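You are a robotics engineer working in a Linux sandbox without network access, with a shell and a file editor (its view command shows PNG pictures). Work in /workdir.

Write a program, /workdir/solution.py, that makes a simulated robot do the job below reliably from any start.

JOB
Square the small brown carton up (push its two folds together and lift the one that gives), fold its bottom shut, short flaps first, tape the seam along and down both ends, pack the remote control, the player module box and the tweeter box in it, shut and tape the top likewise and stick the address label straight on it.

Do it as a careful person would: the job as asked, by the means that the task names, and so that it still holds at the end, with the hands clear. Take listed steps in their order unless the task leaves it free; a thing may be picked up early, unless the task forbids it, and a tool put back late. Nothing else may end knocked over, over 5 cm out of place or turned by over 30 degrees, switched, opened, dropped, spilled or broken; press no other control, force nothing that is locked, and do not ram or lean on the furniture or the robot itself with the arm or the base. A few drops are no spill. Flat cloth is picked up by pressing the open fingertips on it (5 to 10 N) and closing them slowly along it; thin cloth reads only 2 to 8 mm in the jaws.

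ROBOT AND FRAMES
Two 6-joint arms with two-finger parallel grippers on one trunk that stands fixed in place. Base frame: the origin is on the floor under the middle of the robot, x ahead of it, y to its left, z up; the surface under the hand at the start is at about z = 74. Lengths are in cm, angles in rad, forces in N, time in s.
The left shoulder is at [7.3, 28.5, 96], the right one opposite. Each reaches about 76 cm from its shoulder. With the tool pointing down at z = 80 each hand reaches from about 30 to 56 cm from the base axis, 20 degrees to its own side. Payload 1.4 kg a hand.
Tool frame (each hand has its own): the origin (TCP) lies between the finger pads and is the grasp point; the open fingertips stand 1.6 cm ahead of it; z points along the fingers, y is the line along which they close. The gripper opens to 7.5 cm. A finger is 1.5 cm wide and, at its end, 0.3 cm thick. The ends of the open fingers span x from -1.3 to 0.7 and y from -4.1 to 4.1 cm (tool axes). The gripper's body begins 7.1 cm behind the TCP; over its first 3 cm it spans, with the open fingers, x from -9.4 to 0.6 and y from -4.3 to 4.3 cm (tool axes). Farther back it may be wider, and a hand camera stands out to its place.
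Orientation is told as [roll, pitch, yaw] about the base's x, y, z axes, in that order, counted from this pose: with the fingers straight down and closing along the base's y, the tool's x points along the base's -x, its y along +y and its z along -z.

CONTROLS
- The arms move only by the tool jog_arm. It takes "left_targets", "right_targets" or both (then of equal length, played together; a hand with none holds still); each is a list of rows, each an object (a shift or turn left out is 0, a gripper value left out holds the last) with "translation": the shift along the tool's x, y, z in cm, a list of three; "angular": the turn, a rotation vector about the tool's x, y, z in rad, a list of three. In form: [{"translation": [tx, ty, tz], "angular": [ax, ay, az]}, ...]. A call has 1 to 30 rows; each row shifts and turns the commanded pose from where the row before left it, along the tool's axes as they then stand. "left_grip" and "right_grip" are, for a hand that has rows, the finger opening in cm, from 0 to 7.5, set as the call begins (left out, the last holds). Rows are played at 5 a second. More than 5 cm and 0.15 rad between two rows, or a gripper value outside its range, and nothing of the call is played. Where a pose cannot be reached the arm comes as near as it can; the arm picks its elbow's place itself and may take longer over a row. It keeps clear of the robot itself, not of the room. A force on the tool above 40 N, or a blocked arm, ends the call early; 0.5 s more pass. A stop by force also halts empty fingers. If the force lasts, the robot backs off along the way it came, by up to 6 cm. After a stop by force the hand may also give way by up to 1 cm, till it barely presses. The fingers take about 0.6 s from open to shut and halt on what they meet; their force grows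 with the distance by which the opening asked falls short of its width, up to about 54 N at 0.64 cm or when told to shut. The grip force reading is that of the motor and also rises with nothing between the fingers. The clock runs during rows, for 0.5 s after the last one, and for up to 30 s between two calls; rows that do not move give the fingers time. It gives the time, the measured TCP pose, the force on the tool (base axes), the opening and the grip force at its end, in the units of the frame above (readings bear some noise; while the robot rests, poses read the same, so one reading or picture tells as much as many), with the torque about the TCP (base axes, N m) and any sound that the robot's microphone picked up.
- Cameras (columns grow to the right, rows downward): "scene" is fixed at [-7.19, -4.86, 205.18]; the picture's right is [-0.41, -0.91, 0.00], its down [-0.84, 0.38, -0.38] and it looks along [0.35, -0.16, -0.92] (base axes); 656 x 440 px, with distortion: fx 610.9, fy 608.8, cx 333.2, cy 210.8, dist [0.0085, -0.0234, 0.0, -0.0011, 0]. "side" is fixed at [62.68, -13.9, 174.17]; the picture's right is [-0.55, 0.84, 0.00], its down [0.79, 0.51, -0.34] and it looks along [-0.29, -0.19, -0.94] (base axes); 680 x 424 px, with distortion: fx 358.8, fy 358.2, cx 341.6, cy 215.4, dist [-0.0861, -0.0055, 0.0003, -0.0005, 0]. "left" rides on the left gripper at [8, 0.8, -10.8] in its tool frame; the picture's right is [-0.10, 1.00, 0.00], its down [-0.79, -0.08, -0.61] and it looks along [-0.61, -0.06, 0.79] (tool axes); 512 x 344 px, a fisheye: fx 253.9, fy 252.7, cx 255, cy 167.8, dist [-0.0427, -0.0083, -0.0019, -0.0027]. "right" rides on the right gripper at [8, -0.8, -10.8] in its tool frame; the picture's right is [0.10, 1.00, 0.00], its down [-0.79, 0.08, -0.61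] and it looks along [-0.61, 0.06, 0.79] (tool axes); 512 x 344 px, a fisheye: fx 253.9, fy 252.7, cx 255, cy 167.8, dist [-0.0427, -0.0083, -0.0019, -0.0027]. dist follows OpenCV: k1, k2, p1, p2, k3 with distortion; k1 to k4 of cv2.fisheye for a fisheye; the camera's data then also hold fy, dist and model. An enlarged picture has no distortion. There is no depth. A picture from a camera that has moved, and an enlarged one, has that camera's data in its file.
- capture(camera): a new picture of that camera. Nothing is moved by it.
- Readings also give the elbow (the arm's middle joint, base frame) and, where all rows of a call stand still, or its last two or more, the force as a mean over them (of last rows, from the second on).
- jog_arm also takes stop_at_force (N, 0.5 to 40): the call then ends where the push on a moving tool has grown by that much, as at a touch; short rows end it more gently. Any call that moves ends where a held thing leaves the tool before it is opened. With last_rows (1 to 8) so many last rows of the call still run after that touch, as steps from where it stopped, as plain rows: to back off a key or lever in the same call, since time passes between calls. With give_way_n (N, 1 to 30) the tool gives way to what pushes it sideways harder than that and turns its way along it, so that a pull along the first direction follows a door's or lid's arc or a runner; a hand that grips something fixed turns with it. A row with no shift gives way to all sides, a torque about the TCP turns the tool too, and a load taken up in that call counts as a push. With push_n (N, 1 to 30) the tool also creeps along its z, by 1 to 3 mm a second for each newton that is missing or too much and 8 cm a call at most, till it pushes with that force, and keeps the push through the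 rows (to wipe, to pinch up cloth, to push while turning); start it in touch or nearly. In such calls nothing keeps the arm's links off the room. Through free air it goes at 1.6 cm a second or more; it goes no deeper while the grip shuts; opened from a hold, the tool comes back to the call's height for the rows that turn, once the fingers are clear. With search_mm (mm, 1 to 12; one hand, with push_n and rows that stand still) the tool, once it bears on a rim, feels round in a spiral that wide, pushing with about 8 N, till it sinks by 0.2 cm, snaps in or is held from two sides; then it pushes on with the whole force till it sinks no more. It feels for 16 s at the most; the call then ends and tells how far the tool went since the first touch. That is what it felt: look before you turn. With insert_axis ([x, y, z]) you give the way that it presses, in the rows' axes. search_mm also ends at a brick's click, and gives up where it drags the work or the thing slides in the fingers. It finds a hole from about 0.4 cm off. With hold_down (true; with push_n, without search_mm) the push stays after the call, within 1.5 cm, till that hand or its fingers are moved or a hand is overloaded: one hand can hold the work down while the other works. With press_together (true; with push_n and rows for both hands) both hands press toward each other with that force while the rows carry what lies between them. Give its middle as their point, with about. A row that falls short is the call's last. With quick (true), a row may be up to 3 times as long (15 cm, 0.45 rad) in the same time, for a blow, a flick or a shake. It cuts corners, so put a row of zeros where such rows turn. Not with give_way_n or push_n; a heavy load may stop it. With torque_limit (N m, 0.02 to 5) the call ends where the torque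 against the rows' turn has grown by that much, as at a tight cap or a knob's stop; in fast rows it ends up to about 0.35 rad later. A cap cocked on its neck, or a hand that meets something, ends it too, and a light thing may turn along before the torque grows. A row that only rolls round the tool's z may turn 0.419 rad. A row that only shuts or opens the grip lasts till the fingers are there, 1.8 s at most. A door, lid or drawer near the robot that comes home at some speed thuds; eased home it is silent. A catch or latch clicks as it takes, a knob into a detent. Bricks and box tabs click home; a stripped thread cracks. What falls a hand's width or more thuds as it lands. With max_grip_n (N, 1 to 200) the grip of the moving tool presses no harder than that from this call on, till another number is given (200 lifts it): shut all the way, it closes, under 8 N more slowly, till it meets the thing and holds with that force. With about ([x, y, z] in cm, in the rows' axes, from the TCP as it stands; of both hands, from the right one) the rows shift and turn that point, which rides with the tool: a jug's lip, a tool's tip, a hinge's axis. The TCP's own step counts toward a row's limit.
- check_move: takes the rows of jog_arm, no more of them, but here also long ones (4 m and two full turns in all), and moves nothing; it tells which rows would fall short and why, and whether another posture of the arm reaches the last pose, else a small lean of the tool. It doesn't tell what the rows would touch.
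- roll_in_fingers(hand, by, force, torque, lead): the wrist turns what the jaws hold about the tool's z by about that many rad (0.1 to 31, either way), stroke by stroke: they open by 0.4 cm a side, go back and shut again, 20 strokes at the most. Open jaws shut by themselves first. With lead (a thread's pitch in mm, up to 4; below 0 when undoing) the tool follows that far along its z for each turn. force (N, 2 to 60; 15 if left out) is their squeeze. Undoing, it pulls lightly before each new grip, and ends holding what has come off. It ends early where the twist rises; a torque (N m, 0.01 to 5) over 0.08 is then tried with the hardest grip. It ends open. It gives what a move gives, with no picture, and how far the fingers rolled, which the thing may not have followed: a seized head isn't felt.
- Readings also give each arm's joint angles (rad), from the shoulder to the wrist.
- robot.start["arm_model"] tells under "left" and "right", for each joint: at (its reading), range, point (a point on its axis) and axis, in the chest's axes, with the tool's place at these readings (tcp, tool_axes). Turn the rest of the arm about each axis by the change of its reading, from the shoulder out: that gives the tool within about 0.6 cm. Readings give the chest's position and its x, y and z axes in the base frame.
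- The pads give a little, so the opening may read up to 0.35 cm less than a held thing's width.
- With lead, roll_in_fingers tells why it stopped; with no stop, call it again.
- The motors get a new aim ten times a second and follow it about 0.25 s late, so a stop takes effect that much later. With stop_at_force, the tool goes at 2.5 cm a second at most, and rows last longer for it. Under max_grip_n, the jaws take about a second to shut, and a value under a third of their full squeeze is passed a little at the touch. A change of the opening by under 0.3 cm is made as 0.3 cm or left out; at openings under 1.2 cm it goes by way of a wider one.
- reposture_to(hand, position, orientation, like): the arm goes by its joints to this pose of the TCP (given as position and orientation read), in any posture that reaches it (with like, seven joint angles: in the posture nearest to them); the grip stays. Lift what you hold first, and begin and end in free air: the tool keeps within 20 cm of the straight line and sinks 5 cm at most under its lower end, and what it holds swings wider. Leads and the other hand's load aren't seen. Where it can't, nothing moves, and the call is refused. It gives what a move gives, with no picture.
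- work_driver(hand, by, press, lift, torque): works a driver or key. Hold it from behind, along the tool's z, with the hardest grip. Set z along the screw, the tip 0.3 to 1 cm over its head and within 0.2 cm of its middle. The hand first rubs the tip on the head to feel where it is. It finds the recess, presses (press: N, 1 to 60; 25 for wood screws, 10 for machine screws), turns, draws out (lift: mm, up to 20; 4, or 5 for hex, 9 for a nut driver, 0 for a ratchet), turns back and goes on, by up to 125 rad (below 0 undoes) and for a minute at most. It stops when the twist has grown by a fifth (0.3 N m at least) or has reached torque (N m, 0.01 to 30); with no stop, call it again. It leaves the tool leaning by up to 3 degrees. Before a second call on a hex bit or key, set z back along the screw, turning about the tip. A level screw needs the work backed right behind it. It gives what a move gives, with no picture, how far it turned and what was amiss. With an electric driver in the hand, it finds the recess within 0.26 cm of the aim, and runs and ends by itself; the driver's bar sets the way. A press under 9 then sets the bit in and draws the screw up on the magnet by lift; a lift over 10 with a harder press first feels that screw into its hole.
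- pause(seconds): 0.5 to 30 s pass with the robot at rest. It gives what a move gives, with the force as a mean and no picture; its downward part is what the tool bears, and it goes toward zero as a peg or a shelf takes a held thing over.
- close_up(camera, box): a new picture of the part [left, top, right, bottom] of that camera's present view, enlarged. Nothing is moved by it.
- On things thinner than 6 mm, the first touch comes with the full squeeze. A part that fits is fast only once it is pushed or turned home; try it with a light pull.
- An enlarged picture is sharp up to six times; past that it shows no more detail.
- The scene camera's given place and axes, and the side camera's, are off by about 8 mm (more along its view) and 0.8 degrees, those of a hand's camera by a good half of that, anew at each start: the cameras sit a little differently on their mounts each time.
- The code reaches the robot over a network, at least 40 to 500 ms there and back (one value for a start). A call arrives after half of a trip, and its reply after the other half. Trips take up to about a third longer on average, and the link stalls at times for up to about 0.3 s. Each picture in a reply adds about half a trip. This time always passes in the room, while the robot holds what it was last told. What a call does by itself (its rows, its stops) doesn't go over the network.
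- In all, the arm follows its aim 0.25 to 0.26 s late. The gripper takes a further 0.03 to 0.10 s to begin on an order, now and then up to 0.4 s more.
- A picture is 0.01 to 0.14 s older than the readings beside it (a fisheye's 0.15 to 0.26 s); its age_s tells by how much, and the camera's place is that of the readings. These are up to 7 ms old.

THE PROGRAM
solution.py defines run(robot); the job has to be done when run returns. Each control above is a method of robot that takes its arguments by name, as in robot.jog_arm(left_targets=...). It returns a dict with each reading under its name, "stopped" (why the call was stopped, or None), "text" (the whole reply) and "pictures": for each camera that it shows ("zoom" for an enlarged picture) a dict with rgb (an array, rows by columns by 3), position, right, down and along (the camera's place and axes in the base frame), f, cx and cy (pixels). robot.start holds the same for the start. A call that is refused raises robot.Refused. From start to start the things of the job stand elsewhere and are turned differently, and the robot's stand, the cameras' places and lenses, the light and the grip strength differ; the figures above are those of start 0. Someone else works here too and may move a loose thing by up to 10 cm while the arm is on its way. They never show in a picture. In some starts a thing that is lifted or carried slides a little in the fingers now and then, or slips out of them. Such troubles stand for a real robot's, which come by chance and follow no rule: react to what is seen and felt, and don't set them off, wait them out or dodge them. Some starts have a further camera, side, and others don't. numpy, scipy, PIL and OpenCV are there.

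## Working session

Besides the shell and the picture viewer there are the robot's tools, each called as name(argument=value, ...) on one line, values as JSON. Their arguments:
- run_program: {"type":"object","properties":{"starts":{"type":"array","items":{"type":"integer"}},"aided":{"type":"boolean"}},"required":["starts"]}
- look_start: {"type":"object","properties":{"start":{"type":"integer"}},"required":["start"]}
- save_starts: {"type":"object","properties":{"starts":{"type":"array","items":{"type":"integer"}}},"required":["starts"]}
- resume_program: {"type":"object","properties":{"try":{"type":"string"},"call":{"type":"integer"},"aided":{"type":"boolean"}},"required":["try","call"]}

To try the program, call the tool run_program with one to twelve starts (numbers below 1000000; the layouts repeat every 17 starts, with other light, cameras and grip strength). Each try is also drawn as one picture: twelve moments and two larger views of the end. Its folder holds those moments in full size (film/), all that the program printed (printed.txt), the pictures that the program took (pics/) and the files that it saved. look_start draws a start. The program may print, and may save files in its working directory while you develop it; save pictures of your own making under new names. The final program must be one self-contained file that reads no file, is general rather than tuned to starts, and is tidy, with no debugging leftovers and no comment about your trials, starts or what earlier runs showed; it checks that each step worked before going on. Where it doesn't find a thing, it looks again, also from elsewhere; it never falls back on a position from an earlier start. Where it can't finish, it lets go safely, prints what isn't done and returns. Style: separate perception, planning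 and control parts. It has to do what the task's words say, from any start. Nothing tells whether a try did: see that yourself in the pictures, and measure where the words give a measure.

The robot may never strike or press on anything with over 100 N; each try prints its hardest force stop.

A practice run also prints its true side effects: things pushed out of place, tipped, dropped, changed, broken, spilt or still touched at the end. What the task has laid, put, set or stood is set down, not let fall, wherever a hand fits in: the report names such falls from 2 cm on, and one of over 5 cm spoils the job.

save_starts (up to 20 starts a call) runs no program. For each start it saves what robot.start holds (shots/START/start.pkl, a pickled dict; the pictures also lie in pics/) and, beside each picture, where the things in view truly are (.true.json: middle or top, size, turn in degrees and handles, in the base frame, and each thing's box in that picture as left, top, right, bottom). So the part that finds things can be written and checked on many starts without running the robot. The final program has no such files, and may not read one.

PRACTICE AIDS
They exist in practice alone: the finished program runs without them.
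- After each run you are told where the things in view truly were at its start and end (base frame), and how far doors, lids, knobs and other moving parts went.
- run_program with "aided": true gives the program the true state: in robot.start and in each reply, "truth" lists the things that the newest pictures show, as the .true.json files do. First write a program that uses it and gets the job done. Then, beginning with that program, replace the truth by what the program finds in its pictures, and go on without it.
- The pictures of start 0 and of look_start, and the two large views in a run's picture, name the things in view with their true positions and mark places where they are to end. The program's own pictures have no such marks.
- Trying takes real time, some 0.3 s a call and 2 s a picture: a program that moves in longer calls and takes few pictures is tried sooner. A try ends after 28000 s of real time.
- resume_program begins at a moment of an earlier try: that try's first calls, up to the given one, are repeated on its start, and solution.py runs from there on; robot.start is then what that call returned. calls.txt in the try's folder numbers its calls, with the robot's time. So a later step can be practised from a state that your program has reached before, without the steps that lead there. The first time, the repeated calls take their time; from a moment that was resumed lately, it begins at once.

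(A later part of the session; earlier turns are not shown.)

```bash
cd /workdir && wc -l src/*.py dev/*.py && cat dev/logs.sh && cat solution.py
```

```text
   163 src/a_geometry.py
   285 src/b_models.py
   150 src/c1_pictures.py
    98 src/c2_search.py
   191 src/c3_fit.py
    66 src/c4_eyes.py
   107 src/c5_things.py
   168 src/d1_planning.py
   315 src/d2_plans.py
   119 src/d3_places.py
   151 src/e_control.py
   161 src/f_work.py
   114 src/g_job.py
   197 dev/arm.py
    27 dev/body.py
     3 dev/build.py
    67 dev/data.py
    41 dev/dcal.py
    29 dev/dry.py
     7 dev/ed.py
    37 dev/fake.py
   100 dev/geo.py
    90 dev/harness.py
  2088 dev/sol.py
  4774 total
#!/bin/bash
# logs of the latest run (or of run $1), optionally filtered by $2
cd /workdir/runs; r=${1:-$(ls | tail -1 | cut -c1-3)}
for d in ${r}_*; do echo "## $d"; egrep "${2:-.}" $d/log.txt | cut -c1-${W:-170} | tail -${N:-200}; done
import sys; sys.path.insert(0,'/workdir/dev')
from harness import *
G.show=('drag','pinch','squeeze','lift','push','bend','swing','leave')
def run(robot): go(robot,[('survey',survey),('room',make_room),('square',square_up),('roll',lambda w:roll(w,w.spot))])
```

```bash
cd /workdir && cat src/a_geometry.py src/b_models.py
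```

```text
"""Square up, fold, tape, pack and label the small brown carton with two arms.

Lengths are in cm, angles in rad, forces in N. A pose is a 4x4 matrix, and most
functions take whole stacks of them. The parts of the program are

    geometry and models   shapes and sizes of the robot and of the things
    perception            finds the things in pictures and calibrates the arms
    planning              chooses places, hand postures and ways between them
    control               drives the soft arms along planned ways
    the job               the steps in their order, each with its check
"""
import time
from dataclasses import dataclass, field, replace
from functools import partial
from itertools import permutations, product

import cv2
import numpy as np
from scipy import ndimage
from scipy.linalg import block_diag
from scipy.sparse.csgraph import dijkstra
from scipy.spatial.transform import Rotation

# =============================================================================
# Geometry
# =============================================================================

X, Y, Z = np.eye(3)
QUARTER = np.pi / 2


def vec(x=0., y=0., z=0.):
    return np.stack(np.broadcast_arrays(x, y, z), -1).astype(float)


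def norm(v):
    return np.sqrt(np.einsum('...i,...i', v, v))


def unit(v):
    return v / (norm(v)[..., None] + 1e-12)


def wrap(angle, period=2 * np.pi):
    return (angle + period / 2) % period - period / 2


def at(point):
    """The unturned pose at a point."""
    point = np.asarray(point, float)
    pose = np.zeros(point.shape[:-1] + (4, 4)) + np.eye(4)
    pose[..., :3, 3] = point
    return pose


def shift(x=0., y=0., z=0.):
    return at(vec(x, y, z))


def turn(axis, angle):
    """A rotation about one unit axis."""
    x, y, z = axis
    cross = np.array([[0, -z, y, 0], [z, 0, -x, 0], [-y, x, 0, 0], [0, 0, 0, 0]])
    angle = np.asarray(angle, float)[..., None, None]
    return np.eye(4) + np.sin(angle) * cross + (1 - np.cos(angle)) * (cross @ cross)


def twist(six):
    """The pose for a shift followed by a rotation vector."""
    return at(six[:3]) @ turn(unit(six[3:]), norm(six[3:]))


def rotation_vector(pose):
    return Rotation.from_matrix(pose[..., :3, :3]).as_rotvec()


def origin(pose):
    return pose[..., :3, 3]


def heading(pose):
    return np.arctan2(pose[..., 1, 0], pose[..., 0, 0])


def rotate(pose, vector):
    return np.einsum('...ij,...j->...i', pose[..., :3, :3], vector)


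def apply(pose, point):
    return rotate(pose, point) + origin(pose)


def inverse(pose):
    result = at(-np.einsum('...ji,...j->...i', pose[..., :3, :3], origin(pose)))
    result[..., :3, :3] = np.swapaxes(pose[..., :3, :3], -1, -2)
    return result


def attitude(pose):
    """The rotation of a pose alone."""
    return at(-origin(pose)) @ pose


def blend(first, last, share):
    """Poses on the straight way between two."""
    share = np.asarray(share, float)
    spin = rotation_vector(inverse(first) @ last)
    return at(share[..., None] * (origin(last) - origin(first))) @ first @ turn(unit(spin), share * norm(spin))


def distance(first, last):
    """How far apart and how much turned two poses are."""
    step = inverse(first) @ last
    return norm(origin(step)), np.arccos(np.clip(np.einsum('...ii', step) / 2 - 1, -1, 1))


def grid(*ranges):
    """All combinations of the values, as one column for each range."""
    return [column.ravel() for column in np.meshgrid(*ranges, indexing='ij')]


def span(low, high, step):
    return np.linspace(low, high, int(round(abs(high - low) / step)) + 1)


class Boxes:
    """A set of cuboids, given by the poses of their middles and their sizes."""

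    def __init__(self, poses=(), sizes=()):
        self.poses = np.reshape(poses, (-1, 4, 4))
        self.sizes = np.reshape(sizes, (-1, 3)).astype(float)

    def __add__(self, other):
        return Boxes(np.concatenate([self.poses, other.poses]), np.concatenate([self.sizes, other.sizes]))

    def without(self, *numbers):
        return Boxes(np.delete(self.poses, numbers, 0), np.delete(self.sizes, numbers, 0))

    def rim_points(self):
        """Points along the upper and lower edges of the boxes."""
        steps = vec(*grid(span(-.5, .5, .25), span(-.5, .5, .5), [-.5, .5]))
        return apply(self.poses[:, None], self.sizes[:, None] * steps).reshape(-1, 3)

    def gap(self, points):
        """The distance of points from the nearest box, negative inside it."""
        flat = np.ascontiguousarray(np.reshape(points, (-1, 3)).T, np.float32)
        nearest = np.full(flat.shape[1], 99, np.float32)
        for back, size in zip(np.float32(inverse(self.poses)), np.float32(self.sizes)):
            beyond = np.abs(back[:3, :3] @ flat + back[:3, 3:]) - size[:, None] / 2
            gap = np.sqrt((np.maximum(beyond, 0) ** 2).sum(0)) + np.minimum(beyond.max(0), 0)
            nearest = np.minimum(nearest, gap)
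        return nearest.reshape(np.shape(points)[:-1])

    def hide(self, eye, points):
        """Which points lie behind a box, seen from the eye."""
        hidden = np.zeros(len(points), bool)
        for back, size in zip(inverse(self.poses), self.sizes):
            start = apply(back, eye)
            way = back[:3, :3] @ (points - eye).T + 1e-9
            near, far = (-size / 2 - start)[:, None] / way, (size / 2 - start)[:, None] / way
            enter, leave = np.minimum(near, far).max(0), np.maximum(near, far).min(0)
            hidden |= (enter < leave) & (enter < 1) & (leave > 0)
        return hidden


# =============================================================================
# Model of the robot
# =============================================================================

LEFT, RIGHT = HANDS = 'left', 'right'
SIDE = {LEFT: -1, RIGHT: 1}
OTHER = {LEFT: RIGHT, RIGHT: LEFT}
SHOULDER = {LEFT: vec(6, 30, 96), RIGHT: vec(6, -30, 96)}
TABLE_Z = 74.

# The joints: swing, shoulder, elbow, wrist pitch, wrist yaw, roll.
JOINT_LOW = np.array([-2.583, -1.536, .035, -1.536, -1.536, -2.059])
JOINT_HIGH = np.array([2.583, 2.059, 3.054, 1.536, 1.536, 2.059])
CM_PER_RAD = 12.
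JOINT_AXES = np.array([Z, Y, Y, Y, X, Z])
JOINT_STIFFNESS = np.array([8000., 8000, 8000, 1000, 1000, 1000])
# The links bend too, unseen by the motors, by this share of what the joints give.
FLEX = .18
HAND_WEIGHT, HAND_BALANCE = 6.5, vec(-3, 0, -9)
LINKS = at([[0, 0, 0], [2, 0, 0], [0, 0, 26.4], [-6, 0, 24.5], [0, 0, 7.4], [0, 0, 3.55], [4.4, 0, 13.08]])

WIDE_OPEN = 7.5
TIP = vec(-.3, 0, 1.6)
TIP_HALF = vec(.8, .3, 0)

# Balls (x, y, z, radius) that cover the arm, each in the frame of its link.
FINGER_BALLS = np.array([[-.3, .2, 1.1, .6], [-.8, .4, -.5, 1], [-.3, .6, -2.4, 1], [-2.6, .6, -2.3, 1.1],
                         [-.5, 1.2, -4.9, 1.3], [-3, 1.2, -4.7, 1.4], [-5.6, 1.2, -5.4, 1.4], [-8.1, 1.2, -6.3, 1.3]])
GRIPPER_BALLS = np.array([[x, y, -8, 1.7] for x in (-7.7, -4.4, -1) for y in (-2.9, 0, 2.9)]
                         + [[-4.4, 0, -11.8, 3.2], [-7.8, 0, -11, 1.9], [-4.4, 0, -16.6, 3.5],
                            [2, 0, -12.4, .9], [5, 0, -12.4, .9], [8.4, 0, -12, 1.9]])
LINK_BALLS = {4: np.array([[-4.5, 0, 0, 3.4]]),
              3: np.array([[0, 0, 0, 5.]]),
              2: np.array([[-6, 0, z, 3.7] for z in (18, 13, 8, 3)] + [[-2, 0, 0, 6.5]]),
              1: np.array([[0, 0, z, 4.] for z in (19, 13, 7)])}
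HAND_BALLS = 2 * len(FINGER_BALLS) + len(GRIPPER_BALLS) + 2
UPPER_ARM = slice(HAND_BALLS + 5, HAND_BALLS + 8)

TRUNK = Boxes(at([[4.1, 0, 82.5], [6, 30, 92.5], [6, -30, 92.5], [-6, 0, 125]]),
              [[24.4, 86.8, 6.4], [10, 9, 15], [10, 9, 15], [9, 10, 80]])
TABLE = Boxes(shift(40, 0, TABLE_Z - 10), [300, 300, 20])


def bearing(hand, point):
    """The direction of a point from a shoulder."""
    return np.arctan2(*(point - SHOULDER[hand])[1::-1])


def link_poses(hand, joints):
    """The poses of the six links and of the tool."""
    poses = [at(SHOULDER[hand])]
    for index, axis in enumerate(JOINT_AXES):
        poses.append(poses[-1] @ LINKS[index] @ turn(axis, joints[..., index]))
    return poses[1:] + [poses[-1] @ LINKS[6]]


def tool_pose(hand, joints):
    return link_poses(hand, joints)[6]


def solve_joints(hand, pose):
    """The joint angles for a tool pose, and how far it is within the arm's span."""
    upper, fore, crook = 26.4, np.hypot(6, 24.5), np.arctan2(6, 24.5)
    wrist = apply(pose, vec(-4.4, 0, -16.63)) - SHOULDER[hand]
    swing = np.arctan2(wrist[..., 1], wrist[..., 0])
    axes = turn(Z, -swing) @ pose
    pitch = wrap(np.arctan2(axes[..., 0, 2], axes[..., 2, 2]) - 2.35) + 2.35
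    out = norm(wrist[..., :2]) - 2 - 7.4 * np.sin(pitch)
    rise = wrist[..., 2] - 7.4 * np.cos(pitch)
    length = np.hypot(out, rise)
    bend = np.arccos(np.clip((length ** 2 - upper ** 2 - fore ** 2) / (2 * upper * fore), -1, 1))
    shoulder = np.arctan2(out, rise) - np.arctan2(fore * np.sin(bend), upper + fore * np.cos(bend))
    joints = np.stack([swing, shoulder, bend + crook, pitch - shoulder - bend - crook,
                       -np.arcsin(np.clip(axes[..., 1, 2], -1, 1)), np.arctan2(axes[..., 1, 0], axes[..., 1, 1])], -1)
    return joints, np.minimum(upper + fore - length, norm(wrist[..., :2]) - 6)


def wrench_at(pose, point, force):
    """The force and the torque (N cm) about the TCP for a force at a point of the tool."""
    torque = np.cross(rotate(pose, point), force)
    return np.concatenate([np.broadcast_to(force, torque.shape), torque], -1)


def deflection(hand, joints, wrench):
    """How far the joints give when the tool exerts a wrench."""
    poses = np.stack(link_poses(hand, joints), -3)
    force, torque = wrench[..., None, :3], wrench[..., None, 3:]
    moments = np.cross(origin(poses[..., 6:, :, :]) - origin(poses[..., :6, :, :]), force) + torque
    return (rotate(poses[..., :6, :, :], JOINT_AXES) * moments).sum(-1) / JOINT_STIFFNESS


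def place_balls(pose, balls):
    centres = balls[..., :3] @ np.swapaxes(pose[..., :3, :3], -1, -2) + origin(pose)[..., None, :]
    return np.concatenate([centres, np.broadcast_to(balls[..., 3:], centres.shape[:-1] + (1,))], -1)


class Arm:
    """An arm as it truly is. Joint angles are those that its motors read.

    Its errors are six joint offsets, its sag, and the shift and tilt of its foot.
    """
    # The readings are zeroed so that, in this posture, the joint offsets do not displace the TCP.
    ZEROED = np.array([0, .3, 1.9, np.pi - 2.2, 0, 0])

    def __init__(self, hand, errors):
        self.hand, self.errors = hand, errors
        read, true = origin(tool_pose(hand, np.array([self.ZEROED, self.ZEROED + self._offsets(self.ZEROED)])))
        self.foot = at(read) @ twist(np.r_[errors[7:12], 0]) @ at(-true)

    def _offsets(self, joints):
        weight = wrench_at(tool_pose(self.hand, joints), HAND_BALANCE, -HAND_WEIGHT * Z)
        return self.errors[:6] + (1 + self.errors[6]) * FLEX * deflection(self.hand, joints, weight)

    def pose(self, joints):
        return self.foot @ tool_pose(self.hand, joints + self._offsets(joints))

    def solve(self, pose):
        """The joint angles for a tool pose, and the least room to a limit (negative: out of reach)."""
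        joints, room = solve_joints(self.hand, inverse(self.foot) @ pose)
        joints = joints - self._offsets(joints)
        return joints, np.minimum(room, CM_PER_RAD * np.minimum(joints - JOINT_LOW, JOINT_HIGH - joints).min(-1))

    def balls(self, joints, opening, load=None):
        """Balls that cover the arm, from the fingertips to the upper arm, and then those of its load."""
        poses = link_poses(self.hand, joints + self._offsets(joints))
        finger = FINGER_BALLS + [0, opening / 2, 0, 0]
        fingers = np.stack([finger, finger * [1, -1, 1, 1]], 1).reshape(-1, 4)
        parts = [(6, fingers), (6, GRIPPER_BALLS), *LINK_BALLS.items()] + ([] if load is None else [(6, load)])
        return np.concatenate([place_balls(self.foot @ poses[link], balls) for link, balls in parts], -2)


def ball_gaps(some, others):
    """For each of some balls, the distance to the nearest of the others."""
    a, b = np.float32(some[..., :3] - vec(30, 0, 90)), np.float32(others[..., :3] - vec(30, 0, 90))
    square = (a * a).sum(-1)[..., None] + (b * b).sum(-1)[..., None, :] - 2 * a @ np.swapaxes(b, -1, -2)
    return (np.sqrt(np.abs(square)) - np.float32(others[..., None, :, 3])).min(-1) - some[..., 3]


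def posture(yaw=0., tilt=0., lean=0.):
    """Fingers down with the gripper's body toward yaw, then tilted that way and leant to its left."""
    return turn(Z, yaw) @ turn(Y, -np.asarray(tilt)) @ turn(X, lean) @ turn(Y, np.pi)


def tip_at(point, postures, tool_point=TIP):
    """Tool poses that put a point of the tool on a point."""
    return at(point) @ postures @ at(-tool_point)


def touch(point, normal, postures, tool_point=TIP):
    """Tool poses in which a fingertip just touches a surface with this outward normal."""
    lead = np.abs(rotate(inverse(postures), normal)) @ TIP_HALF
    return tip_at(point + lead[..., None] * normal, postures, tool_point)


# =============================================================================
# Models of the things
# =============================================================================

LENGTH, WIDTH, FLAP, CARD = 20., 14., 7., .36
LONG_HINGE, SHORT_HINGE = 4.82, 4.44
LID = LONG_HINGE + CARD / 2
NEAR, RIGHT_END, FAR, LEFT_END = range(4)
END = {LEFT: LEFT_END, RIGHT: RIGHT_END}
FLAT = .035


@dataclass(frozen=True)
class Carton:
    """A tube of four walls with four flaps at either mouth.

    Its x runs to the right end wall. Upright, its first four flaps are the upper
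    ones; lying, they are the near ones. A flap's angle is 0 in line with its wall.
    """
    x: float
    y: float
    yaw: float
    upright: bool = False
    shear: float = QUARTER
    flaps: tuple = (0.,) * 8

    @property
    def height(self):
        """The height of the tube's middle above the table."""
        if self.upright:
            return max(LID, LONG_HINGE + FLAP * np.cos(min(self.flaps[4::2])))
        return CARD + WIDTH / 2 * np.sin(self.shear)

    @property
    def foot(self):
        return shift(self.x, self.y, TABLE_Z) @ turn(Z, self.yaw)

    @property
    def middle(self):
        return self.foot @ shift(z=self.height)

    @property
    def top(self):
        return self.middle @ shift(z=LID)

    def walls(self):
        """The middles of the walls: x along the wall, y inward, z toward the first mouth."""
        along, across = X * LENGTH / 2, rotate(turn(Z, self.shear), X * WIDTH / 2)
        tube = self.middle @ turn(X, 0 if self.upright else QUARTER)
        return (tube @ at([-across, along, across, -along]) @ turn(Z, [0, self.shear, np.pi, np.pi + self.shear])
                @ shift(y=-CARD / 2))

    def hinges(self):
        """The middles of the eight hinges: y inward, z along the unfolded flap."""
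        walls, up = self.walls(), shift(z=[LONG_HINGE, SHORT_HINGE] * 2)
        return np.concatenate([walls @ up, walls @ turn(Y, np.pi) @ up])

    def boxes(self):
        flaps = self.hinges() @ turn(X, -np.array(self.flaps)) @ shift(z=FLAP / 2)
        return Boxes(np.concatenate([self.walls(), flaps]),
                     [[LENGTH, CARD, 2 * LONG_HINGE], [WIDTH, CARD, 2 * SHORT_HINGE]] * 2
                     + [[LENGTH - .3, CARD, FLAP], [WIDTH - .5, CARD, FLAP]] * 4)

    def placed(self, foot):
        return replace(self, x=foot[0, 3], y=foot[1, 3], yaw=heading(foot))

    def rolled(self):
        """The carton after a quarter turn that brings its near side up."""
        order = (6, 5, 4, 7, 2, 1, 0, 3) if self.upright else range(8)
        return replace(self, upright=not self.upright, flaps=tuple(self.flaps[index] for index in order))

    def folded(self, angles):
        """The same carton with some flaps at other angles."""
        return replace(self, flaps=tuple(angles.get(index, angle) for index, angle in enumerate(self.flaps)))


# The tape gun's x runs from its handle to its roller, its z out of the red hub.
GUN_LYING = shift(z=2.9)
ROLLER, ROLLER_RADIUS = vec(14.15, -5.05), 1.2
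HUB, HUB_RADIUS = vec(3.7, .82, 2.25), 3.6
HANDLE_Y, HANDLE_WIDTH = -1.95, 2.2
GUN_WEIGHT, GUN_BALANCE = 4.3, vec(1.5, -.3)
GUN_BALLS = np.array([[*ROLLER[:2], z, 1.3] for z in (-1.8, 0, 1.8)] + [[11, -2.8, 0, 2.]]
                     + [[HUB[0] + 2.7 * np.cos(a), HUB[1] + 2.7 * np.sin(a), 0, 3.] for a in np.arange(8) * np.pi / 4]
                     + [[x, HANDLE_Y, 0, 1.7] for x in (-14, -11.5, -9, -6.5, -4)])

# The things to pack: their sizes, with the jaws closing along y, and their colours.
GOODS = {'remote control': (vec(12.5, 4.2, 1.9), 'grey'),
         'player module box': (vec(10.5, 4.2, 2.8), 'green'),
         'tweeter box': (vec(5.6, 5.2, 3.6), 'blue')}


def symmetries(name):
    """The turns after which a thing can be held just as well."""
    length, width, _ = GOODS[name][0]
    return np.arange(0, 4, 1 if length < width + 1 else 2) * QUARTER


# The label's x runs from its free end onto the feeder.
LABEL, LABEL_Z = vec(10, 6.2, .04), 7.5
FEEDER, FEEDER_AHEAD = vec(11.8, 12, 7.45), 3.25

# The leaflet leans back, toward its y, from its lower edge.
LEAFLET, LEAFLET_LEAN = vec(42, .4, 29), .43


def standing(foot, size):
    """A box that stands on a pose."""
    return Boxes(foot @ shift(z=size[2] / 2), size)


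def on_table(x, y, yaw):
    return shift(x, y, TABLE_Z) @ turn(Z, yaw)


def planar(pose):
    return pose[0, 3], pose[1, 3], heading(pose)


def bulk(name, foot):
    """The room that a thing takes up on the table."""
    if name == 'leaflet':
        sides = foot @ shift(y=[0, 19.3]) @ turn(X, [-LEAFLET_LEAN, .27])
        return Boxes(sides @ shift(z=LEAFLET[2] / 2), [LEAFLET + 2] * 2)
    if name == 'label':
        return standing(foot @ shift(FEEDER_AHEAD), FEEDER) + standing(foot @ shift(z=LABEL_Z), LABEL)
    if name == 'tape gun':
        return standing(foot @ shift(6.6), vec(17.5, 12.5, 5.8)) + standing(foot @ shift(-8, HANDLE_Y), vec(15, 2.4, 4.5))
    return standing(foot, GOODS[name][0])
```

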